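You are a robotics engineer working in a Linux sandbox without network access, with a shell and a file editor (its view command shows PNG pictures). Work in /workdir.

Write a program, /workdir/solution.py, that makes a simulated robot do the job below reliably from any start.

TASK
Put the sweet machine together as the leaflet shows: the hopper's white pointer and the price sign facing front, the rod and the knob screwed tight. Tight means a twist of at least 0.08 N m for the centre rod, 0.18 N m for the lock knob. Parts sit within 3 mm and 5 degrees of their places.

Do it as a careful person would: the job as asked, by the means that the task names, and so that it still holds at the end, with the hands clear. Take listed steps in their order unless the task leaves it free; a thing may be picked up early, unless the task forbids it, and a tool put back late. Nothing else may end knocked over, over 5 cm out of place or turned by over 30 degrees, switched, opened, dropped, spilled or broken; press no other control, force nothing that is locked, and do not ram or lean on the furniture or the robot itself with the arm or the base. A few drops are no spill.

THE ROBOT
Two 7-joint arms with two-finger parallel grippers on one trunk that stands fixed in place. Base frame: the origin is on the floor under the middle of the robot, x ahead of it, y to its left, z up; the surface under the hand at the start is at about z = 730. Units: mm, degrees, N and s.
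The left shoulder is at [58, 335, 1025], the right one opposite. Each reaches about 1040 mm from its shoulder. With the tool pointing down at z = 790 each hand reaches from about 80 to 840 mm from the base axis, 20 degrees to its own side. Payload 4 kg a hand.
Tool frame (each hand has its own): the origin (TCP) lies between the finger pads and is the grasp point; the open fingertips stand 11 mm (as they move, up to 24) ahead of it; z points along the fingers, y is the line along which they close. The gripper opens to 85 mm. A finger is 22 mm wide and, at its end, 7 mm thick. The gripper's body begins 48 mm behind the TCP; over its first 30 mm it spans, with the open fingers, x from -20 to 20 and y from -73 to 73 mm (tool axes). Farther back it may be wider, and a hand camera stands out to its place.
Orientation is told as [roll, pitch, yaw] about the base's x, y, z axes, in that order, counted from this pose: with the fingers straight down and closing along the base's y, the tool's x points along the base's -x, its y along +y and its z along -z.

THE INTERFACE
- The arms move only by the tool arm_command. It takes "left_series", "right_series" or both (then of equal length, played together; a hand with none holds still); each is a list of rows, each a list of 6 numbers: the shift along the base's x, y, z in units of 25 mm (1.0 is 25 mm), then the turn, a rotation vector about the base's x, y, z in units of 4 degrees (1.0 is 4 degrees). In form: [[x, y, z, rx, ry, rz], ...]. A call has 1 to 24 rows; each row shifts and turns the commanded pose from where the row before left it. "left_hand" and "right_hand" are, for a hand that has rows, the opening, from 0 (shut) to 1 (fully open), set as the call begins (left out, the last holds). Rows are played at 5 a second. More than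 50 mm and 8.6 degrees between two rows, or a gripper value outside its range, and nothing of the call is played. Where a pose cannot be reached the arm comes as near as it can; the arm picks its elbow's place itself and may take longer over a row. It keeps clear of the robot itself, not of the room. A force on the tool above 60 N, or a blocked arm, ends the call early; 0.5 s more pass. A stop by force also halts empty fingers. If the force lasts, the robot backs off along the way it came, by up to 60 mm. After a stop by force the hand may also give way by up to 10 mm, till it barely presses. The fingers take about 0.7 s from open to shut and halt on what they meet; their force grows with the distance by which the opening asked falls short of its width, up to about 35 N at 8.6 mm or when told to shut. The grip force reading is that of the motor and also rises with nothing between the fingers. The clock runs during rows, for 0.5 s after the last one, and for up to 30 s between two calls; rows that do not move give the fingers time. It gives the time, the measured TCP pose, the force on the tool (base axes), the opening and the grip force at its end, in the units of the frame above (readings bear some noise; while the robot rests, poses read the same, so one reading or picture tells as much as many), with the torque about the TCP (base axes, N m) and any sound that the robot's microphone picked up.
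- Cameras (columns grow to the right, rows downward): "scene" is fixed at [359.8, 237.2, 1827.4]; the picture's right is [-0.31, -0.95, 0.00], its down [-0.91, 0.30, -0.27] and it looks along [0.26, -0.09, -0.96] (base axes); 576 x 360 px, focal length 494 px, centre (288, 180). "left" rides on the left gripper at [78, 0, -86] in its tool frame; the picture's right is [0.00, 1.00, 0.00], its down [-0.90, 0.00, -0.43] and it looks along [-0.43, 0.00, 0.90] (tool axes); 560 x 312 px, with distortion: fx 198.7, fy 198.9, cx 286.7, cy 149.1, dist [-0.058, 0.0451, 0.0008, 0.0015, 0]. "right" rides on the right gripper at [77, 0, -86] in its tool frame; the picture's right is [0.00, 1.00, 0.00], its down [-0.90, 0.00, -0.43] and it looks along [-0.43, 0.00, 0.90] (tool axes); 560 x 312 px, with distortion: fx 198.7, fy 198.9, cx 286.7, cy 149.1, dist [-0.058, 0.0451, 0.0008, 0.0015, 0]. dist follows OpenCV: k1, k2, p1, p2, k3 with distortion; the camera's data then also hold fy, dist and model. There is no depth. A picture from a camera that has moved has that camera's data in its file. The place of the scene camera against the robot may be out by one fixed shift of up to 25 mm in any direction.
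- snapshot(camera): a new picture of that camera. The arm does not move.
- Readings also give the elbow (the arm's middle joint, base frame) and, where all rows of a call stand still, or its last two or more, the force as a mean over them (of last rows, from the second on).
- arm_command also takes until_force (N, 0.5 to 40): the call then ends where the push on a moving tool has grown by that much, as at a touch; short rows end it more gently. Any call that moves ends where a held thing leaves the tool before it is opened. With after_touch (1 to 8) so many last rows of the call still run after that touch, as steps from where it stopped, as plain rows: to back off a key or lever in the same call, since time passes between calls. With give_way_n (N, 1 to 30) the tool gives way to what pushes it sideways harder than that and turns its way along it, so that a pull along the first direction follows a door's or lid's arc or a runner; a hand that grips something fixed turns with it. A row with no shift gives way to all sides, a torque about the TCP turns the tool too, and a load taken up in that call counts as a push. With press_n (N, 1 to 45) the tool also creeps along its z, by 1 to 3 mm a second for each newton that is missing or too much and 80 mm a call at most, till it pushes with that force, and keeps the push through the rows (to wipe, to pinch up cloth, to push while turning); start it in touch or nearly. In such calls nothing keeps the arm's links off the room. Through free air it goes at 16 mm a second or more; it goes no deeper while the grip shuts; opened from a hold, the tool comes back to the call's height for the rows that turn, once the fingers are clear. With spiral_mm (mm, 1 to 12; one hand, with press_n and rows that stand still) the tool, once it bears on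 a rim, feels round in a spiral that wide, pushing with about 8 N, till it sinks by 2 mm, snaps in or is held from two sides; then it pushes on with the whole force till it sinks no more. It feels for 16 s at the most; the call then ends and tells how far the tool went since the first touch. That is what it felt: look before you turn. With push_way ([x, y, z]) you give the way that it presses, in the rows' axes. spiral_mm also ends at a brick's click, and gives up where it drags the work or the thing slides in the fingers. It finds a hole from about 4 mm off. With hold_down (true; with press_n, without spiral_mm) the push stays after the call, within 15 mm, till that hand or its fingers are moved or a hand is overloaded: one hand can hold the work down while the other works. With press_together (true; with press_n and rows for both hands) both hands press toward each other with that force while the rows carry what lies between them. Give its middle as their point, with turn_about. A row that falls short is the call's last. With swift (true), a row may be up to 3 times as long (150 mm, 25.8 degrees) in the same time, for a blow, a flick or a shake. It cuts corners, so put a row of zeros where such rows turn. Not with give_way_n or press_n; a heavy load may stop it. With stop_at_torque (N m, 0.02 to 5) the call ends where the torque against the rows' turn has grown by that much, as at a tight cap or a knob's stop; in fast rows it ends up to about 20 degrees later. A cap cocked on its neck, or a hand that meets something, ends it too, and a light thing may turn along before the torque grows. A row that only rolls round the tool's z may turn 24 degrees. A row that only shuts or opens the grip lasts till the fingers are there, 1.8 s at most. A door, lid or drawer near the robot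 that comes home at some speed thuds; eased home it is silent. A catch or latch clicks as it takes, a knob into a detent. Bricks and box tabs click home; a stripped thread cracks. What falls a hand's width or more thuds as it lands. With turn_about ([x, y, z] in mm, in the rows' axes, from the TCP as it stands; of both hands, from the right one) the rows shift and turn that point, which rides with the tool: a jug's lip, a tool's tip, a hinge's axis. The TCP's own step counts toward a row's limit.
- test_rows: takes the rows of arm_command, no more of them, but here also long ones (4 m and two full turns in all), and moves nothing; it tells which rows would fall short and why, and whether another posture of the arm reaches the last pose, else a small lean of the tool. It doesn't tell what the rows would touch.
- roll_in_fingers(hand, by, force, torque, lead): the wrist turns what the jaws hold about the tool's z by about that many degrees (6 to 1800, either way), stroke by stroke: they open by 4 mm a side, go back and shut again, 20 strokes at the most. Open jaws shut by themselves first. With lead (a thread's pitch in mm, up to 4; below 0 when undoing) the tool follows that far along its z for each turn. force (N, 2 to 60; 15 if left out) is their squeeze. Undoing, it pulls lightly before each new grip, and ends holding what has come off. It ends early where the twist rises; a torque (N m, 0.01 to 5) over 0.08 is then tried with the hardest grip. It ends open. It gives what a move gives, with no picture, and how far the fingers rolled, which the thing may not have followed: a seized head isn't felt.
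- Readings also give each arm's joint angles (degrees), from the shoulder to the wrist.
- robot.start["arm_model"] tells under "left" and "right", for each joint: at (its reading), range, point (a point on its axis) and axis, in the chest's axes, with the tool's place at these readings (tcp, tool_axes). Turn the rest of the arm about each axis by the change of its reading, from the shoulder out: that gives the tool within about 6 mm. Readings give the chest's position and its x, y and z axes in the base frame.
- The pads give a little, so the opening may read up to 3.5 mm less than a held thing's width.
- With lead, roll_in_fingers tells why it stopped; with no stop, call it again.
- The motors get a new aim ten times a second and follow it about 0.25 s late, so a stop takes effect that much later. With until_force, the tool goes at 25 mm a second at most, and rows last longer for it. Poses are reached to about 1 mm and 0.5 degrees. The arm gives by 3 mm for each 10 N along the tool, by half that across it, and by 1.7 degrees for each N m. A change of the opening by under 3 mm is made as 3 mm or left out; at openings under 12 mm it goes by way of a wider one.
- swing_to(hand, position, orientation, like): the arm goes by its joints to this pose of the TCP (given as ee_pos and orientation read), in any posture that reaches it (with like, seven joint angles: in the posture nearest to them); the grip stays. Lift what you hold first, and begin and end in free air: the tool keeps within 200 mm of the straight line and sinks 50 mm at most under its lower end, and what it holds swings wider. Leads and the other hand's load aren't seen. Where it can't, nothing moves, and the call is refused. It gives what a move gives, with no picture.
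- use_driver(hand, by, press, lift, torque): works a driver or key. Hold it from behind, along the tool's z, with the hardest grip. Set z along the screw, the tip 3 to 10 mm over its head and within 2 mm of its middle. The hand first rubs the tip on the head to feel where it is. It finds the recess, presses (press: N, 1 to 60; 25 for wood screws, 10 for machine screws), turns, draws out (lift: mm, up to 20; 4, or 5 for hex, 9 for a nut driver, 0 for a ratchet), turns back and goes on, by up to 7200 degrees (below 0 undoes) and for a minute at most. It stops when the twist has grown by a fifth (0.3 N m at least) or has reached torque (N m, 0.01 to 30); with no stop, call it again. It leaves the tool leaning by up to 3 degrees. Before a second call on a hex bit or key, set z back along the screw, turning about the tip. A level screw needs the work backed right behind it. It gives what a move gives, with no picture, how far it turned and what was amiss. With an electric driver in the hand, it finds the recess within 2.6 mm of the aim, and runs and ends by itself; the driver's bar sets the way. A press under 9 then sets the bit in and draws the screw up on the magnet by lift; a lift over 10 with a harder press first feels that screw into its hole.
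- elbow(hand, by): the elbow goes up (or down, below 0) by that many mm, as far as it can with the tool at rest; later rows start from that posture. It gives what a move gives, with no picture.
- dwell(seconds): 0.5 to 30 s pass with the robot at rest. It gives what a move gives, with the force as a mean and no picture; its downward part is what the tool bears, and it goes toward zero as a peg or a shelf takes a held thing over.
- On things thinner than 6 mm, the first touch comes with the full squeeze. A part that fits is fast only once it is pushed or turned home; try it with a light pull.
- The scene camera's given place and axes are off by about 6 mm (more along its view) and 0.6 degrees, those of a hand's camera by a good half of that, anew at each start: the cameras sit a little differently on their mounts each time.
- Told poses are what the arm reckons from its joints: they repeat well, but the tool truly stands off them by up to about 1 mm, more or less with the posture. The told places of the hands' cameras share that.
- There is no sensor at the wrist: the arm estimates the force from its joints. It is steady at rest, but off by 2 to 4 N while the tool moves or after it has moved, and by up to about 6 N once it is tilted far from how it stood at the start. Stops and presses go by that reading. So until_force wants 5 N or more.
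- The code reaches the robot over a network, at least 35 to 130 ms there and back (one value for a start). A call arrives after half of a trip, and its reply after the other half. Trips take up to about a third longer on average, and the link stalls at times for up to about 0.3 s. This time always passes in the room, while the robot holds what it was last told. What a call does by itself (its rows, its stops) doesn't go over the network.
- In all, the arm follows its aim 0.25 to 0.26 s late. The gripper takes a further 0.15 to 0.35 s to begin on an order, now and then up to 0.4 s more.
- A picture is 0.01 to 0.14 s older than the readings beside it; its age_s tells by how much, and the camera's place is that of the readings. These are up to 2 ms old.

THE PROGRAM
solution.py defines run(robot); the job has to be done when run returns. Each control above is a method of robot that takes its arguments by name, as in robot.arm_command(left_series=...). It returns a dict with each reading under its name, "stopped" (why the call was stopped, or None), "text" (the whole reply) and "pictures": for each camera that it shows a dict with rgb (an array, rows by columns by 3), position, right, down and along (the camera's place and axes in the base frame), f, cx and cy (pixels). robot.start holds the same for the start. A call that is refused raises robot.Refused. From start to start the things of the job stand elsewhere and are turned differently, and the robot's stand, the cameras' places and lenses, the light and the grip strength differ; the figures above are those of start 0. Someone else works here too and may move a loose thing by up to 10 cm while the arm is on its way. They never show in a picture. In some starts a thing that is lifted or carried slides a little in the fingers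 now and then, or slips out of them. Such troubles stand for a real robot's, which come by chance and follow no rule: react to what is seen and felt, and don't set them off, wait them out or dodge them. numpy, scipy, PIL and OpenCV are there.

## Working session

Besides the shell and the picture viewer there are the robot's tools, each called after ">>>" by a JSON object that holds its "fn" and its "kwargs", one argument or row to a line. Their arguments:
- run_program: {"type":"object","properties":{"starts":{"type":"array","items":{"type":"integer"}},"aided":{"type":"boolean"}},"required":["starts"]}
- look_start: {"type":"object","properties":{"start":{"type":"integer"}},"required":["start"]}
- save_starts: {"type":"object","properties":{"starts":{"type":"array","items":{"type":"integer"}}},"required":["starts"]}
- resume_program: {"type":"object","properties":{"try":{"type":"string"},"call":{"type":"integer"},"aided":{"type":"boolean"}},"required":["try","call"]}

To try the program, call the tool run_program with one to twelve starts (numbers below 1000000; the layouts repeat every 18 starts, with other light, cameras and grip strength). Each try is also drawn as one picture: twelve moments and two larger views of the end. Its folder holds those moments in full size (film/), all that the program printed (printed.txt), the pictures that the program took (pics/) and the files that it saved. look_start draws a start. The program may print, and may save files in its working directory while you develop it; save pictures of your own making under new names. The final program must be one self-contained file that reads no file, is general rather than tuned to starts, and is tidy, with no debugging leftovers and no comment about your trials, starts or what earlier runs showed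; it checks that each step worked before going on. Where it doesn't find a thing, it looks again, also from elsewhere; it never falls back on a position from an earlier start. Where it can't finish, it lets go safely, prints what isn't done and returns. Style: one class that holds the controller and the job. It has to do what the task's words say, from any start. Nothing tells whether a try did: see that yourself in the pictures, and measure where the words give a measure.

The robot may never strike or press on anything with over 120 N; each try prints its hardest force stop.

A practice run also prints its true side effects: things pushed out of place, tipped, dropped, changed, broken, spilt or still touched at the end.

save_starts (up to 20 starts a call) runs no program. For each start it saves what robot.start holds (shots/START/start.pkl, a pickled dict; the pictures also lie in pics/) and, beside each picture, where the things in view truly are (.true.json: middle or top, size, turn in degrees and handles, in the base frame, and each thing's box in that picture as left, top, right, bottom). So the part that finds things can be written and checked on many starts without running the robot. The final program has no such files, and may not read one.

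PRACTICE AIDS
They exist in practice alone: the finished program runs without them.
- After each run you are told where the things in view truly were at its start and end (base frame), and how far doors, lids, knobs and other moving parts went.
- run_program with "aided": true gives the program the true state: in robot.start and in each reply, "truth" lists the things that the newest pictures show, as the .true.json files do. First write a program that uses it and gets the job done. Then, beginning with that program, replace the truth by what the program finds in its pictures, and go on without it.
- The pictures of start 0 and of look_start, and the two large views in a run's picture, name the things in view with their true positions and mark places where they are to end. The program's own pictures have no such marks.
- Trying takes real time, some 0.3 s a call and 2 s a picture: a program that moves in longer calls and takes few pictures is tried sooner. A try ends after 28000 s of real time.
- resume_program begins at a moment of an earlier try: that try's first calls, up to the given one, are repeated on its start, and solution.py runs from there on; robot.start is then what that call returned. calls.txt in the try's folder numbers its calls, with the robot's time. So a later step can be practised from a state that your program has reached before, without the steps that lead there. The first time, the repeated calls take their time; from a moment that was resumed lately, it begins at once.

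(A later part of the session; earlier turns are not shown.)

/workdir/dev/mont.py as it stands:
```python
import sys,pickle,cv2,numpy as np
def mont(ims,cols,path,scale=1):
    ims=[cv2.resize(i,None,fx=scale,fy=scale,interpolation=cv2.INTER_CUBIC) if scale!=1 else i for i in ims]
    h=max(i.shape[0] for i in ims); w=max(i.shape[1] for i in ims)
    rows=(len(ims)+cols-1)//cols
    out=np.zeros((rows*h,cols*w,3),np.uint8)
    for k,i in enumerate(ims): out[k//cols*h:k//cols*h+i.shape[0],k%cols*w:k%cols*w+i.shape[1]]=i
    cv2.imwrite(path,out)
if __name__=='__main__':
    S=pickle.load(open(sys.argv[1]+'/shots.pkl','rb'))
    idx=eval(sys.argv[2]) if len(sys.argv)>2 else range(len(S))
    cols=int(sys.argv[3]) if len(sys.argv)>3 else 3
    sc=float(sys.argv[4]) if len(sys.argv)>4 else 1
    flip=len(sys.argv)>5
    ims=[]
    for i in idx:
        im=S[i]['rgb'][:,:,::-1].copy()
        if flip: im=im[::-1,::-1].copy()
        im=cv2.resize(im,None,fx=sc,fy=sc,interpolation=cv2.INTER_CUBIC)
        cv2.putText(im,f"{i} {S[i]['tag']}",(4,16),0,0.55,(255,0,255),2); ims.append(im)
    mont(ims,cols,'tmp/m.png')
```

View /workdir/tmp/a.png

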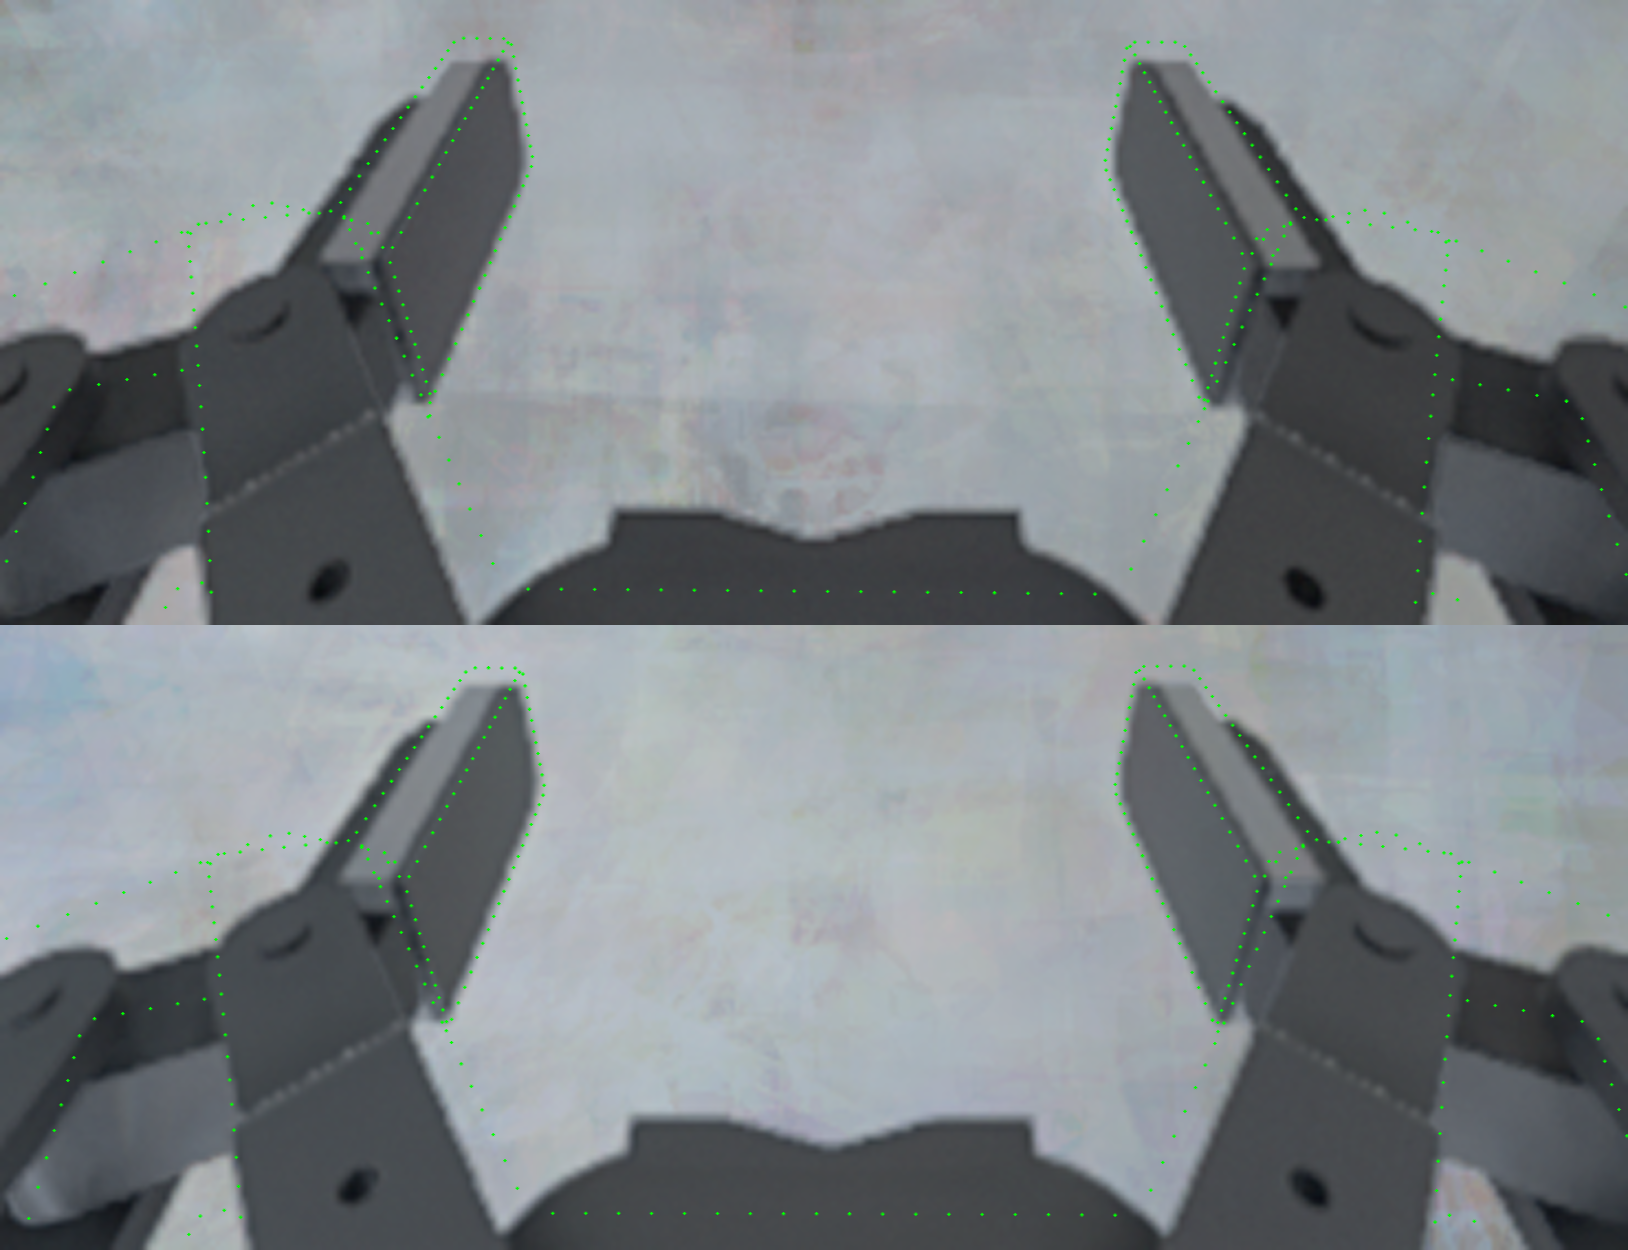

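View /workdir/tmp/b.png

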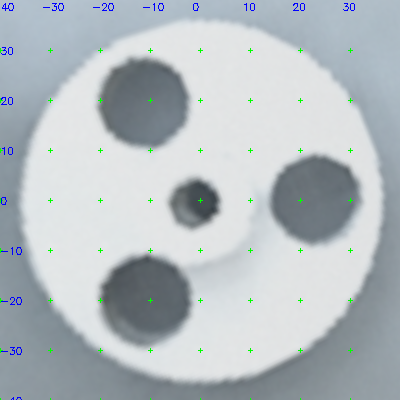

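```bash
cd /workdir; ls; ls dev tmp runs; cat dev/a_geom.py; cat dev/b_vision.py; cat dev/c_grip.py
```

```text
dev
pics
runs
shots
solution.py
start0
tmp
dev:
a_geom.py
b_vision.py
c_grip.py
crop.py
e1.py
e2.py
e3.py
e4.py
e5.py
kin.py
lib0.py
lib1.py
mont.py
shapefit.py
tools.py

runs:
002_start1
003_start15
004_start12
005_start11
006_start4
007_start2
008_start7

tmp:
a.png
b.png
base4.pkl
c.png
cams.pkl
cams2.pkl
g.py
g2.py
g3.py
g4.py
g5.py
g5.txt
g6.py
g7.py
h.py
k.py
l.py
m.png
m.py
r.py
sc0.png
sc1.png
sc2.png
t.py
"""Assembles the sweet machine of the leaflet with two arms and their hand cameras.

Lengths are in mm, angles in degrees. A pose is a 4 x 4 matrix.
"""
import itertools
from types import SimpleNamespace as Record

import cv2
import numpy as np
from scipy.spatial.transform import Rotation

# ---------------------------------------------------------------- poses

UP = np.array([0.0, 0.0, 1.0])


def shift(x=0.0, y=0.0, z=0.0):
    pose = np.eye(4)
    pose[:3, 3] = x, y, z
    return pose


def turn(axis, angle):
    i, j = {"x": (1, 2), "y": (2, 0), "z": (0, 1)}[axis]
    c, s = np.cos(np.radians(angle)), np.sin(np.radians(angle))
    pose = np.eye(4)
    pose[i, i], pose[i, j], pose[j, i], pose[j, j] = c, -s, s, c
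    return pose


def twist(step):
    """The pose of a shift and a rotation vector."""
    pose = shift(*step[:3])
    pose[:3, :3] = cv2.Rodrigues(np.radians(np.asarray(step[3:6], float)))[0]
    return pose


def inverse(pose):
    back = np.eye(4)
    back[:3, :3] = pose[:3, :3].T
    back[:3, 3] = -pose[:3, :3].T @ pose[:3, 3]
    return back


def apply(pose, points):
    return np.asarray(points, float) @ pose[:3, :3].T + pose[:3, 3]


def difference(start, end):
    """Shift and rotation vector, in the outer axes, from one pose to another."""
    rotation = Rotation.from_matrix(end[:3, :3] @ start[:3, :3].T)
    return np.r_[end[:3, 3] - start[:3, 3], rotation.as_rotvec(degrees=True)]


def heading(vector):
    return np.degrees(np.arctan2(vector[1], vector[0]))


def wrap(angle, period=360.0):
    return (angle + period / 2) % period - period / 2


def norm(vector):
    return np.linalg.norm(vector, axis=-1)


def unit(vector):
    vector = np.asarray(vector, float)
    return vector / np.maximum(norm(vector), 1e-9)[..., None]


DOWN = turn("y", 180)

# ---------------------------------------------------------------- shapes


def half_planes(outline):
    outline = np.array(outline, float)
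    sides = np.roll(outline, -1, 0) - outline
    normals = unit(sides[:, ::-1] * [1, -1])
    offsets = (normals * outline).sum(1)
    sign = np.sign(offsets - normals @ outline.mean(0))
    return outline, normals * sign[:, None], offsets * sign


def prism(outline, low, high, frame=np.eye(4)):
    """A convex outline in x and y, drawn out along z."""
    outline, normals, offsets = half_planes(outline)
    normals = np.vstack([np.c_[normals, np.zeros(len(normals))], UP, -UP]) @ frame[:3, :3].T
    offsets = np.r_[offsets, high, -low] + normals @ frame[:3, 3]
    foot, top = (apply(frame, np.c_[outline, np.full(len(outline), z)]) for z in (low, high))
    lines = [*zip(foot, np.roll(foot, 1, 0)), *zip(top, np.roll(top, 1, 0)), *zip(foot, top)]
    return Record(axis=None, normals=normals, offsets=offsets, lines=lines, corners=np.vstack([foot, top]))


def box(x0, x1, y0, y1, z0, z1, frame=np.eye(4)):
    return prism([(x0, y0), (x1, y0), (x1, y1), (x0, y1)], min(z0, z1), max(z0, z1), frame)


def lathe(outline, axis=(0.0, 0.0)):
    """A convex outline in radius and z, turned about an upright axis."""
    outline, normals, offsets = half_planes(outline)
    outer = (outline[:, 0] > 0) | (np.roll(outline[:, 0], -1) > 0)
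    reach = outline[:, 0].max()
    corners = [(axis[0] + s * reach, axis[1] + s * reach, z) for s in (-1, 1) for z in outline[:, 1]]
    return Record(axis=np.array(axis, float), outline=outline, sides=normals,
                  normals=normals[outer], offsets=offsets[outer], corners=np.array(corners))


def tube(inner, outer, low, high, axis=(0.0, 0.0)):
    return lathe([(inner, low), (outer, low), (outer, high), (inner, high)], axis)


def distance(solids, points):
    """How far the points lie outside the solids at least; below 0 inside."""
    flat = np.asarray(points, np.float32).reshape(-1, 3).T
    nearest = np.full(flat.shape[1], np.inf, np.float32)
    for solid in solids:
        place = flat
        if solid.axis is not None:
            place = np.stack([np.hypot(flat[0] - solid.axis[0], flat[1] - solid.axis[1]), flat[2]])
        np.minimum(nearest, (solid.normals @ place - solid.offsets[:, None]).max(0), out=nearest)
    return nearest.reshape(np.shape(points)[:-1])


def edges_of(solids, spacing=2.0):
    """Points on the outer edges of the united solids, and the edges' directions."""
    points, tangents = [], []
    for solid in solids:
        if solid.axis is None:
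            for a, b in solid.lines:
                count = max(1, round(norm(b - a) / spacing))
                points.append(a + np.outer((np.arange(count) + 0.5) / count, b - a))
                tangents.append(np.tile(unit(b - a), (count, 1)))
            continue
        for radius, z in solid.outline[solid.outline[:, 0] > 0]:
            angles = np.linspace(0, 2 * np.pi, max(12, round(2 * np.pi * radius / spacing)), endpoint=False)
            c, s = np.cos(angles), np.sin(angles)
            points.append(np.c_[solid.axis[0] + radius * c, solid.axis[1] + radius * s, z + 0 * c])
            tangents.append(np.c_[-s, c, 0 * c])
    points, tangents = np.vstack(points), np.vstack(tangents)
    across = unit(np.cross(tangents, np.where(np.abs(tangents[:, 2:]) > 0.9, [1.0, 0, 0], UP)))
    angles = np.radians(np.arange(16) * 22.5 + 11)[:, None, None]
    around = points + 0.3 * (np.cos(angles) * across + np.sin(angles) * np.cross(tangents, across))
    outer = (distance(solids, around) < 0).sum(0) <= 6
    return points[outer], tangents[outer]


def contours_of(solids, eye, spacing=2.0):
    """Points where a sight line grazes the round faces, and the contours' directions."""
    points, tangents = [np.zeros((0, 3))], [np.zeros((0, 3))]
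    for solid in solids:
        if solid.axis is None:
            continue
        offset = eye[:2] - solid.axis
        for a, b, normal in zip(solid.outline, np.roll(solid.outline, -1, 0), solid.sides):
            if normal[0] < 0.3:
                continue
            cosine = (a[0] - normal[1] / normal[0] * (eye[2] - a[1])) / max(norm(offset), 1e-6)
            if abs(cosine) > 0.95:
                continue
            count = max(1, round(norm(b - a) / spacing))
            profile = a + np.outer((np.arange(count) + 0.5) / count, b - a)
            for side in (-1, 1):
                angle = np.arctan2(offset[1], offset[0]) + side * np.arccos(cosine)
                outward = np.array([np.cos(angle), np.sin(angle)])
                points.append(np.c_[solid.axis + np.outer(profile[:, 0], outward), profile[:, 1]])
                tangents.append(np.tile(unit(np.r_[(b - a)[0] * outward, (b - a)[1]]), (count, 1)))
    return np.vstack(points), np.vstack(tangents)


def shape(solids, **more):
    corners = np.vstack([solid.corners for solid in solids])
    points, tangents = edges_of(solids)
    return Record(solids=solids, points=points, tangents=tangents, low=corners.min(0), high=corners.max(0), **more)


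def hidden(body, pose, points, eye, margin=-0.15):
    """Which of the points the body hides from the eye."""
    back = inverse(pose)
    points, eye = apply(back, points), apply(back, eye)
    ways = unit(eye - points) + 1e-9
    pad = max(margin, 0.0)
    a, b = (body.low - pad - points) / ways, (body.high + pad - points) / ways
    enter = np.maximum(np.minimum(a, b).max(1), 0.5)
    leave = np.minimum(np.maximum(a, b).min(1), norm(eye - points))
    covered = np.zeros(len(points), bool)
    active = np.flatnonzero(enter < leave)
    while len(active):
        gap = distance(body.solids, points[active] + ways[active] * enter[active, None]) - margin
        covered[active] = gap < 0
        enter[active] += np.maximum(gap, 1.2)
        active = active[(gap >= 0) & (enter[active] < leave[active])]
    return covered


# ---------------------------------------------------------------- seeing


def make_view(picture, camera=None):
    """A picture with its told camera pose; camera holds the mount's correction."""
    axes = np.column_stack([picture["right"], picture["down"], picture["along"]])
    told = shift(*picture["position"])
    told[:3, :3] = Rotation.from_matrix(axes).as_matrix()
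    rgb = np.asarray(picture["rgb"], np.float32)
    return Record(told=told, camera=camera or Record(error=np.zeros(7)), rgb=rgb, tool=None, gripper=None,
                  smooth=cv2.GaussianBlur(np.sqrt(rgb + 4) * 16, (0, 0), 0.6),
                  focal=np.array([picture["f"], picture.get("fy", picture["f"])]),
                  centre=np.array([picture["cx"], picture["cy"]]) - 0.5,
                  lens=np.array(picture.get("dist", np.zeros(5)), float))


def eye_of(view):
    return view.told @ twist(view.camera.error)


def project(view, points):
    local = apply(inverse(eye_of(view)), points)
    depth = np.maximum(local[..., 2], 1e-3)
    x, y = np.clip(local[..., 0] / depth, -3, 3), np.clip(local[..., 1] / depth, -3, 3)
    k1, k2, p1, p2, k3 = view.lens
    r2 = x * x + y * y
    radial = 1 + r2 * (k1 + r2 * (k2 + r2 * k3))
    u = x * radial + 2 * p1 * x * y + p2 * (r2 + 2 * x * x)
    v = y * radial + p1 * (r2 + 2 * y * y) + 2 * p2 * x * y
    return np.stack([u, v], -1) * view.focal * (1 + view.camera.error[6] / 100) + view.centre


def in_frame(view, pixels, border=3):
    rows, columns = view.rgb.shape[:2]
    return ((pixels >= border) & (pixels < [columns - 1 - border, rows - 1 - border])).all(-1)


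def sample(image, pixels):
    pixels = np.asarray(pixels, np.float32)
    if pixels.ndim == 2:
        return sample(image, pixels[:, None])[:, 0]
    return cv2.remap(image, pixels, None, cv2.INTER_LINEAR, borderMode=cv2.BORDER_REPLICATE)


def visible_edges(view, body, pose, blockers=()):
    """The body's edge points and directions, in its own frame, that the view can show."""
    eye = eye_of(view)[:3, 3]
    grazing = contours_of(body.solids, apply(inverse(pose), eye))
    points, tangents = np.vstack([body.points, grazing[0]]), np.vstack([body.tangents, grazing[1]])
    placed = apply(pose, points)
    foreshortened = np.abs((unit(placed - eye) * (tangents @ pose[:3, :3].T)).sum(1)) > 0.96
    keep = np.flatnonzero(in_frame(view, project(view, placed)) & ~foreshortened)
    covers = [(body, pose, -0.15)] + [(other, where, 0.3) for other, where in blockers]
    if view.gripper is not None:
        covers.append((view.gripper, view.tool, 1.5))
    for other, where, margin in covers:
        if len(keep) and not getattr(other, "glassy", False):
            keep = keep[~hidden(other, where, placed[keep], eye, margin)]
    return points[keep], tangents[keep]


def edge_profiles(view, points, tangents, reach):
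    """Where the edge points fall in the view, their normals there and the contrast along these."""
    pixels = project(view, points)
    along = project(view, points + tangents * 0.5) - pixels
    length = norm(along)
    along = unit(along)
    normals = along[:, ::-1] * [1, -1]
    steps = np.arange(-reach - 0.5, reach + 0.51, 0.5)
    lines = pixels[:, None] + steps[:, None] * normals[:, None]
    colours = sum(sample(view.smooth, lines + side * along[:, None]) for side in (-1, 0, 1)) / 3
    contrast = norm(colours[:, 2:] - colours[:, :-2])
    return pixels, normals, steps[1:-1], contrast, length


def nearest_edges(steps, contrast, spread):
    """For each profile the offset to its likeliest edge, and how far that can be trusted."""
    left, middle, right = contrast[:, :-2], contrast[:, 1:-1], contrast[:, 2:]
    peak = (middle > left) & (middle >= right)
    offsets = steps[1:-1] + 0.25 * (right - left) / np.where(peak, 2 * middle - left - right, np.inf)
    strength = np.clip((middle - 3) / 14, 0, 1) * (middle / (contrast.max(1, keepdims=True) + 1e-6)) ** 0.7
    chance = peak * strength * np.exp(-0.5 * (offsets / spread) ** 2)
    total = chance.sum(1)
    return (chance * offsets).sum(1) / (total + 1e-9), np.minimum(total, 1.0)


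def fit(sightings, place, prior, spreads=(4, 3, 2, 1.5, 1, 0.8, 0.8)):
    """Moves bodies, and cameras if wanted, till their edges meet those in the views.

    sightings lists (view, body, blockers). place(x) gives a pose for each of them and may set camera errors;
    prior is how far each x is expected to lie from 0. Gives x, the share of the edges met and x's covariance.
    """
    prior = np.asarray(prior, float)
    x, shown = np.zeros(len(prior)), None
    for number, spread in enumerate(spreads):
        poses = place(x)
        if number % 3 == 0:
            shown = [visible_edges(view, body, pose, blockers)
                     for (view, body, blockers), pose in zip(sightings, poses)]
        used = [i for i, (points, _) in enumerate(shown) if len(points)]
        if not used:
            return x, 0.0, np.diag(prior ** 2)
        found = []
        for i in used:
            pixels, normals, steps, contrast, length = edge_profiles(
                sightings[i][0], apply(poses[i], shown[i][0]), shown[i][1] @ poses[i][:3, :3].T,
                np.ceil(2.5 * spread))
            found.append((pixels, normals, *nearest_edges(steps, contrast, spread), np.minimum(length, 1.0)))
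        pixels, normals, offsets, trust, length = (np.concatenate(column) for column in zip(*found))
        slopes = []
        for nudge in np.eye(len(x)) * 0.02:
            moved = place(x + nudge)
            there = np.vstack([project(sightings[i][0], apply(moved[i], shown[i][0])) for i in used])
            slopes.append(((there - pixels) * normals).sum(1) / 0.02)
        weighted = np.array(slopes) * trust * length
        normal = weighted @ np.transpose(slopes) + np.diag(prior ** -2)
        x = x + np.linalg.solve(normal, weighted @ offsets - x / prior ** 2) * (1.4 if spread > 1 else 1.1)
    place(x)
    return x, float((trust * length).sum() / length.sum()), np.linalg.inv(normal)


def fingertip(opening):
    """How far the fingertips stand ahead of the TCP."""
    return np.sqrt(57.5 ** 2 - (opening / 2 - 5.7) ** 2) - 33.0


def gripper_solids(opening):
    half, tip = opening / 2, fingertip(opening)
    knuckle = np.array([62.0, -87.0]) + (1 - opening / 85) * np.array([-6.0, 23.5])
    solids = []
    for side in (-1, 1):
        plane = np.array([[0, 0, side, 0], [side, 0, 0, 0], [0, 1, 0, 0], [0, 0, 0, 1.0]])
        solids += [
            prism([(half, tip), (half + 7.5, tip), (half + 8.5, tip - 38), (half, tip - 38)], -11, 11, plane),
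            prism([(half + 1, tip - 37), (half + 14, tip - 34), (half + 32, tip - 47), (half + 32, tip - 57),
                   (half + 1, tip - 51)], -14, 14, plane),
            prism([(half + 32, tip - 49), (half + 19, tip - 53), knuckle + [-30, -6], knuckle + [7, -5],
                   knuckle + [7, 3]], -14, 14, plane),
            prism([(half + 1, tip - 41), (half + 14, tip - 43), (21, -80), (6, -75)], -20, 20, plane)]
    return solids + [box(-20, 20, -22, 22, -100, -60), box(-30, 30, -38, 38, -100, -74)]


def gripper_shape(opening):
    solids = gripper_solids(opening)
    corners = np.vstack([solid.corners for solid in solids])
    return Record(solids=solids, low=corners.min(0), high=corners.max(0))
```

```bash
cd /workdir; cat dev/lib0.py dev/kin.py dev/lib1.py; cat dev/tools.py; cat tmp/h.py; head -c 5000 runs/008_start7/printed.txt
```

```text
import numpy as np, pickle, os, time
from scipy.spatial.transform import Rotation as Rot
R0 = np.diag([-1.0, 1.0, -1.0])
def rpy2R(o): return Rot.from_euler('xyz', o, degrees=True).as_matrix() @ R0
def R2rpy(R): return Rot.from_matrix(R @ R0.T).as_euler('xyz', degrees=True)
def unit(v): v=np.asarray(v,float); return v/np.linalg.norm(v)
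CAMP=np.array([77.5,0,-86.]); 
CAMR=np.array([[0,1,0],[-0.903,0,-0.43],[-0.43,0,0.903]]).T
class C:
    def __init__(s, robot):
        s.r=robot; s.last=robot.start; s.n=0; s.shots=[]
    def pose(s,h):
        return np.array(s.last[h+'_ee_pos'],float), rpy2R(s.last[h+'_orientation'])
    def cmd(s,**k):
        s.last=s.r.arm_command(**k)
        if s.last['stopped']: print('STOP',s.last['stopped'])
        return s.last
    def move(s,h,p,R=None,step=40,astep=8,grip=None,**k):
        p0,R_=s.pose(h)
        R=R_ if R is None else R
        d=np.asarray(p,float)-p0; rv=np.degrees(Rot.from_matrix(R@R_.T).as_rotvec())
        n=max(1,int(np.ceil(max(np.linalg.norm(d)/step,np.linalg.norm(rv)/astep))))
        row=list(d/n/25)+list(rv/n/4)
        while n>0:
            m=min(n,24); n-=m
            a={h+'_series':[row]*m}; a.update(k)
            if grip is not None: a[h+'_hand']=grip
            s.cmd(**a)
            if s.last['stopped']: break
        q,Q=s.pose(h)
        e=np.linalg.norm(q-p); ea=np.degrees(Rot.from_matrix(R@Q.T).magnitude())
        if e>2 or ea>1: print('short',h,np.round(p),np.round(q),round(ea,1))
        return s.last
    def snap(s,cam,tag=''):
        r=s.r.snapshot(camera=cam)
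        pic=dict(r['pictures'][cam]); pic['cam']=cam; pic['tag']=tag; pic['truth']=r.get('truth')
        pic['state']={k:v for k,v in s.last.items() if k not in('pictures','text','truth','arm_model')}
        s.shots.append(pic); pickle.dump(s.shots,open('shots.pkl','wb'))
        return pic
    def campose(s,campos,along,right):
        a=unit(along); r=unit(np.asarray(right,float)-a*np.dot(a,right)); d=np.cross(a,r)
        R=np.array([r,d,a]).T@CAMR.T
        R=Rot.from_matrix(R).as_matrix()
        return np.asarray(campos,float)-R@CAMP,R
class Arm:
    def __init__(s, m, chest):
        s.q0=np.radians(m['at']); s.lim=np.radians(m['range'])
        s.pt=np.array(m['point'])+chest; ax=np.array(m['axis']); s.ax=ax/np.linalg.norm(ax,axis=1)[:,None]
        s.tcp=np.array(m['tcp'])+chest; s.R=Rot.from_matrix(np.array(m['tool_axes']).T).as_matrix()
        s.K=[np.array([[0,-a[2],a[1]],[a[2],0,-a[0]],[-a[1],a[0],0]]) for a in s.ax]
        s.K2=[k@k for k in s.K]
    def fk(s,q):
        R=np.eye(3); t=np.zeros(3); P=np.zeros((7,3)); A=np.zeros((7,3))
        for i in range(7):
            P[i]=R@s.pt[i]+t; A[i]=R@s.ax[i]
            d=q[i]-s.q0[i]
            Q=np.eye(3)+np.sin(d)*s.K[i]+(1-np.cos(d))*s.K2[i]
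            R=R@Q; t=P[i]-R@s.pt[i]
        return R@s.tcp+t,R@s.R,P,A
    def ik(s,p,R,q,rest=None,it=60):
        q=np.array(q,float); lo=s.lim[:,0]+0.03; hi=s.lim[:,1]-0.03
        for k in range(it):
            x,Q,P,A=s.fk(q)
            e=np.r_[(p-x)/300,Rot.from_matrix(R@Q.T).as_rotvec()]
            J=np.vstack([np.cross(A,x-P).T/300,A.T])
            Ji=J.T@np.linalg.inv(J@J.T+1e-3*np.eye(6))
            dq=Ji@e
            if rest is not None and k<it-12: dq+=(np.eye(7)-Ji@J)@((rest-q)*np.array([1,1,1,1,1,1,0]))*0.3
            dq*=min(1,0.4/max(1e-9,np.abs(dq).max()))
            q=np.clip(q+dq,lo,hi)
            if np.abs(dq).max()<1e-4: break
        x,Q,P,A=s.fk(q)
        return q,np.linalg.norm(p-x)+300*Rot.from_matrix(R@Q.T).magnitude()
def Rz(a): return Rot.from_euler('z',a,degrees=True).as_matrix()
def Ry(a): return Rot.from_euler('y',a,degrees=True).as_matrix()
def Rx(a): return Rot.from_euler('x',a,degrees=True).as_matrix()
SPH=np.array([[0,50,5,12],[0,-50,5,12],[0,58,-25,20],[0,-58,-25,20],[0,50,-60,28],[0,-50,-60,28],[0,0,-70,30],[0,0,-110,45],[0,0,-160,52],[0,0,-220,52],[85,0,-100,32],[-70,0,-120,35],[65,25,-160,30],[65,-25,-160,30]],float)
class X(C):
    def __init__(s,robot):
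        C.__init__(s,robot)
        s.arm={h:Arm(robot.start['arm_model'][h],np.array(robot.start['chest position'])) for h in('left','right')}
        s.T={t['name']:t for t in robot.start.get('truth') or []}
    def solve(s,h,p,R):
        a=s.arm[h]; sg=1 if h=='left' else -1
        az=np.arctan2(p[1]-335*sg,p[0]-60)
        best=None
        for q7 in(-2.2,0,2.2):
            q=np.array([-sg*az,0.7,0,1.4,0,1.0,q7])
            q,e=a.ik(p,R,q,rest=q.copy())
            if e<1 and (best is None or abs(q[2])+abs(q[4])+0.1*abs(q[6])<best[0]): best=(abs(q[2])+abs(q[4])+0.1*abs(q[6]),q)
        return None if best is None else best[1]
    def clear(s,p,R):
        P=SPH[:,:3]@R.T+p; r=SPH[:,3]
        m=(P[:,2]-r-730).min()
        for t in s.T.values():
            d=(P-t['centre'])@Rz(t['yaw']); hs=np.array(t['size'])/2
            if t['tilt']: hs=np.array([33,25,20])
            m=min(m,(np.linalg.norm(np.maximum(np.abs(d)-hs,0),axis=1)-r).min())
        return m
    def swing(s,h,p,R):
        q=s.solve(h,p,R)
        if q is None: return False
        try: s.last=s.r.swing_to(hand=h,position=[float(x) for x in p],orientation=[float(x) for x in R2rpy(R)],like=[float(x) for x in np.degrees(q)])
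        except s.r.Refused as e: print('refused',e); return False
        if s.last['stopped']: print('STOP',s.last['stopped'])
        return True
    def view(s,h,t,az,tilt,dist,tag,row=-0.15,safe=980):
        R=Rz(az)@Ry(-tilt)@R0
        d=R@CAMR@unit([0,row,1])
        for dd in range(int(dist),int(dist)+70,5):
            p=np.asarray(t)-d*dd-R@CAMP
            if min(s.clear(p+[0,0,z],R) for z in(0,40,80))>8: break
        else: return
        if s.solve(h,p,R) is None: return
        up=np.array([p[0],p[1],max(p[2],safe)])
        if not s.swing(h,up,R): return
        s.move(h,p,R); pic=s.snap(h,tag); s.move(h,up,R)
        return pic
import pickle,sys,os
sys.path.insert(0,'/workdir/dev')
from mont import mont
def load(*names):
    for n in names: exec(compile(open(f'/workdir/dev/{n}.py').read(),n,'exec'),globals())
load('a_geom','b_vision')
def tool_pose(state,h):
    T=shift(*state[h+'_ee_pos']); T[:3,:3]=Rotation.from_euler('xyz',state[h+'_orientation'],degrees=True).as_matrix(); return T@DOWN
def views(run,cams=None):
    S=pickle.load(open(f'/workdir/runs/{run}/shots.pkl','rb'))
    cams=cams if cams is not None else {h:Record(error=np.zeros(7)) for h in('left','right','scene')}
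    V=[]
    for s in S:
        v=make_view(s,cams[s['cam']]); v.tag=s['tag']; v.truth={t['name']:t for t in s['truth'] or []}; v.hand=s['cam']; v.state=s['state']
        if s['cam']!='scene':
            v.tool=tool_pose(s['state'],s['cam']); v.opening=s['state'][s['cam']+'_opening']
            if 'gripper_shape' in globals(): v.gripper=gripper_shape(v.opening)
        V.append(v)
    return V,cams
def overlay(v,items,sc=4,pad=12,crop=True,gamma=0.75,size=None):
    px=[project(v,apply(p,visible_edges(v,b,p,bl)[0])) for b,p,bl in items]
    allp=np.vstack(px)
    im=(255*(v.rgb[:,:,::-1]/255)**gamma).astype(np.uint8)
    lo=np.zeros(2,int); hi=np.array(im.shape[1::-1])
    if crop and len(allp):
        lo=np.maximum(allp.min(0)-pad,0).astype(int); hi=np.minimum(allp.max(0)+pad,hi).astype(int)
    if size: sc=size/(hi-lo).max()
    im=cv2.resize(im[lo[1]:hi[1],lo[0]:hi[0]],None,fx=sc,fy=sc,interpolation=cv2.INTER_CUBIC)
    cols=[(0,255,0),(255,0,255),(255,255,0),(0,165,255),(255,0,0),(0,0,255)]
    for k,P in enumerate(px):
        for p in ((P-lo+0.5)*sc-0.5): cv2.circle(im,(int(p[0]*8),int(p[1]*8)),8,cols[k%6],-1,cv2.LINE_AA,3)
    return im
def ortho(v,T,xr,yr,res=4,grid=10,gamma=0.75):
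    X,Y=np.meshgrid(np.arange(xr[0],xr[1],1/res),np.arange(yr[1],yr[0],-1/res))
    px=project(v,apply(T,np.stack([X,Y,0*X],-1))).astype('f4')
    im=cv2.remap(v.rgb[:,:,::-1].copy(),px,None,cv2.INTER_CUBIC)
    im=(255*(np.clip(im,0,255)/255)**gamma).astype(np.uint8)
    if grid:
        for x in range(int(np.ceil(xr[0]/grid))*grid,int(xr[1]),grid):
            cv2.putText(im,str(x),(int((x-xr[0])*res)-8,10),0,0.33,(255,0,0),1)
            for y in range(int(np.ceil(yr[0]/grid))*grid,int(yr[1]),grid):
                cv2.drawMarker(im,(int((x-xr[0])*res),int((yr[1]-y)*res)),(0,255,0),cv2.MARKER_CROSS,5)
        for y in range(int(np.ceil(yr[0]/grid))*grid,int(yr[1]),grid): cv2.putText(im,str(y),(0,int((yr[1]-y)*res)+4),0,0.33,(255,0,0),1)
    return im
import sys; sys.path.insert(0,'dev'); from shapefit import *
V,cams=views('007_start2'); cams.pop('scene')
W,c4=views('006_start4'); cams['r4']=c4['right']
for k,e in pickle.load(open('tmp/cams.pkl','rb')).items(): cams[k].error=e
TR={}; TW={}
for v in V: TR.update(v.truth)
for v in W[:5]: TW.update(v.truth)
def P(t): return shift(t['centre'][0],t['centre'][1],730)@turn('z',t['yaw'])
def tagged(V,k): return [v for v in V if v.tag.startswith(k)]
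def near(n,lim,mx=14,mn=0.3):
    c=np.array(TR[n]['centre']); L=[v for v in V[:82] if norm(v.told[:3,3]-c)<lim and in_frame(v,project(v,c),40) and project(v,c)[1]<190 and apply(inverse(v.told),c)[2]>50 and unit(v.told[:3,3]-c)[2]>mn]
    return L[::max(1,len(L)//mx)]
swing 12.0 [600.1, -200.2, 950.3] [-0.2, -0.1, 120.0] [1.7, 0.1, -1.5] [-0.03, 0.14, -0.13] 85.3 [14.1, 37.5, 1.5, 70.8, -1.1, 71.6, -72.5]
dwell 13.6 [600.1, -200.1, 950.3] [-0.2, -0.1, 119.8] [1.4, 0.1, -1.7] [-0.02, 0.11, -0.1] 85.3 [14.1, 37.5, 1.5, 70.8, -1.1, 71.6, -72.7]
[0, 0, 0] 14.3 [600.1, -200.1, 950.3] [-0.2, -0.1, 119.8] [1.4, 0.1, -1.7] [0.0, 0.11, -0.1] 85.3 [14.1, 37.5, 1.5, 70.8, -1.1, 71.6, -72.7]
[0, 0, 0] 15.1 [600.1, -200.1, 950.3] [-0.2, -0.1, 119.8] [1.4, 0.1, -1.7] [-0.01, 0.1, -0.1] 85.3 [14.1, 37.5, 1.5, 70.8, -1.1, 71.6, -72.7]
[0.3, 0, 0] 15.9 [600.1, -200.1, 950.3] [-0.2, -0.1, 119.8] [1.4, 0.1, -1.7] [-0.01, 0.12, -0.1] 85.3 [14.1, 37.5, 1.5, 70.8, -1.1, 71.6, -72.7]
[0.3, 0, 0] 16.6 [600.1, -200.1, 950.3] [-0.2, -0.1, 119.8] [1.4, 0.1, -1.7] [-0.01, 0.11, -0.1] 85.3 [14.1, 37.5, 1.5, 70.8, -1.2, 71.6, -72.7]
[0.3, 0, 0] 17.4 [601.3, -200.4, 950.6] [-0.2, -0.1, 119.8] [1.0, -0.1, -1.3] [0.0, 0.06, -0.01] 85.3 [14.1, 37.6, 1.5, 70.5, -1.2, 71.7, -72.7]
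[-0.3, 0, 0] 18.2 [600.3, -200.1, 950.1] [-0.2, -0.1, 119.8] [0.8, -0.4, -1.6] [0.11, -0.01, -0.02] 85.3 [14.1, 37.5, 1.5, 70.8, -1.2, 71.6, -72.7]
[-0.3, 0, 0] 19.0 [600.4, -200.2, 950.1] [-0.2, -0.1, 119.8] [0.7, -0.4, -1.6] [0.1, -0.01, -0.01] 85.3 [14.1, 37.5, 1.5, 70.8, -1.2, 71.6, -72.7]
[0, 0.5, 0] 19.9 [600.6, -199.2, 950.4] [-0.2, -0.1, 119.8] [0.2, -0.4, -2.1] [0.1, -0.09, -0.02] 85.3 [14.2, 37.6, 1.5, 70.6, -1.2, 71.7, -72.8]
[0, -0.5, 0] 20.7 [600.3, -200.2, 950.1] [-0.2, -0.1, 119.8] [0.5, -0.4, -2.5] [0.1, 0.0, 0.02] 85.3 [14.1, 37.5, 1.5, 70.8, -1.2, 71.6, -72.7]
[0, 0, -0.5] 21.4 [600.4, -199.9, 949.3] [-0.2, -0.1, 119.8] [0.3, -0.7, -2.8] [0.14, -0.04, 0.06] 85.3 [14.1, 37.6, 1.5, 70.9, -1.2, 71.5, -72.7]
[0, 0, 0.5] 22.2 [600.2, -200.1, 950.2] [-0.2, -0.1, 119.8] [0.0, -0.6, -2.7] [0.1, -0.1, -0.01] 85.3 [14.1, 37.5, 1.6, 70.8, -1.2, 71.6, -72.7]
[0, 0, -20] 23.0 [600.3, -200.2, 930.3] [-0.1, -0.1, 119.8] [-0.8, -0.6, -2.0] [0.06, -0.3, 0.04] 85.3 [14.2, 38.5, 1.6, 72.8, -1.2, 68.6, -72.6]
[0, 0, 20] 23.8 [599.8, -200.2, 949.9] [-0.2, -0.1, 119.8] [-0.6, 1.3, -1.7] [-0.1, -0.1, -0.07] 85.3 [14.2, 37.5, 1.7, 70.9, -1.3, 71.5, -72.6]
[30, 0, 0] 24.5 [630.5, -200.0, 949.9] [0.0, -0.2, 119.8] [-0.6, -0.7, -3.1] [0.06, -0.09, 0.05] 85.3 [13.5, 41.8, 2.0, 62.7, -1.6, 75.5, -71.8]
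[-30, 0, 0] 25.3 [599.4, -199.9, 949.9] [-0.2, -0.1, 119.8] [0.4, -0.9, -1.2] [0.26, 0.04, 0.01] 85.3 [14.4, 37.4, 1.9, 71.1, -1.4, 71.3, -72.6]
t: 25.3
left_ee_pos: [448.5, 104.9, 1057.6]
left_orientation: [0.0, 0.1, 0.2]
left_contact_force: [-0.3, -1.3, 0.3]
left_moment: [-0.01, 0.29, -0.08]
left_opening: 85.3
left_grasp_force: 0.1
left_joint angles: [13.4, 21.4, -24.5, 79.9, 8.7, 80.6, 142.0]
left_elbow: [207.9, 300.8, 1418.0]
right_ee_pos: [599.4, -199.9, 949.9]
right_orientation: [-0.2, -0.1, 119.8]
right_contact_force: [0.4, -0.9, -1.2]
right_moment: [0.26, 0.04, 0.01]
right_opening: 85.3
right_grasp_force: 0.0
right_joint angles: [14.4, 37.4, 1.9, 71.1, -1.4, 71.3, -72.6]
right_elbow: [309.0, -272.0, 1359.0]
right joints allow a turn about the tool's z of: [130.0, -280.0]
chest position: [0.0, 0.1, 1024.7]
chest axes: [[1.0, 0.0, 0.0001], [0.0, 1.0, 0.0], [-0.0001, 0.0, 1.0]]
dict_keys([])
down 26.5 [600.2, -199.2, 875.1] [-0.2, -0.1, 119.8] [0.3, -0.6, -0.8] [0.07, -0.05, 0.07] 85.3 [14.5, 41.8, 2.1, 77.4, -1.8, 60.6, -72.2]
dwell 27.5 [599.9, -199.4, 875.1] [-0.2, -0.1, 119.8] [0.6, -0.5, -1.2] [0.08, 0.0, 0.1] 85.3 [14.5, 41.8, 2.1, 77.5, -1.8, 60.6, -72.3]
up 28.9 [600.2, -199.8, 950.1] [-0.2, -0.1, 119.8] [1.3, 0.3, -1.3] [0.06, 0.08, -0.12] 85.3 [14.7, 37.5, 2.5, 70.8, -1.8, 71.5, -72.3]
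dwell 30.0 [600.1, -199.9, 949.6] [-0.2, -0.1, 119.8] [1.3, 0.3, -1.3] [0.07, 0.09, -0.11] 85.3 [14.7, 37.5, 2.5, 70.8, -1.8, 71.6, -72.3]
turn 33.2 [600.3, -200.7, 949.8] [0.3, 0.0, -144.0] [-1.6, 0.2, -1.0] [-0.02, -0.25, 0.03] 85.3 [2.6, 39.5, -20.9, 70.2, 14.0, 72.7, 12.7]
turn 38.5 [600.3, -199.5, 949.6] [-0.1, -0.2, 23.8] [-1.1, -0.6, -2.8] [0.11, -0.24, 0.09] 85.3 [27.0, 38.7, 25.5, 71.6, -16.4, 73.0, -157.9]
turn 41.3 [599.1, -200.5, 949.7] [0.1, -0.2, -27.5] [-1.1, -0.2, -0.9] [0.01, -0.22, 0.05] 85.3 [45.1, 76.2, 114.9, 72.8, -83.2, 117.3, -175.0]
{'stopped': None, 'text': 'right hand would fall short: row 1, 2, 3, 4, 5, 6, 7, 8, 9, 10 (row 1: joint 6, 7 at its end (1 is at the shoulder); short by 1.0 mm and 8.0 degrees; another posture of the arm reaches the last pose)', 'right hand would fall short': 'row 1, 2, 3, 4, 5, 6, 7, 8, 9, 10 (row 1: joint 6, 7 at its end (1 is at the shoulder); short by 1.0 mm and 8.0 degrees; another posture of the arm reaches the last pose)'}
{'stopped': None, 'text': 'every row is in reach', 'every row is in reach': ''}
['stopped', 'text', 'taken', 'pictures'] taken
0.3 43.3 [599.2, -200.8, 949.8] [0.1, -0.2, -27.9] [-0.9, -0.4, -1.0] [0.04, -0.19, 0.04] 26.1 [45.0, 76.1, 114.8, 72.8, -83.1, 117.2, -175.4]
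0.1 44.6 [599.2, -200.8, 949.8] [0.1, -0.2, -27.9] [-0.9, -0.4, -0.9] [0.03, -0.18, 0.04] 8.1 [45.0,
```

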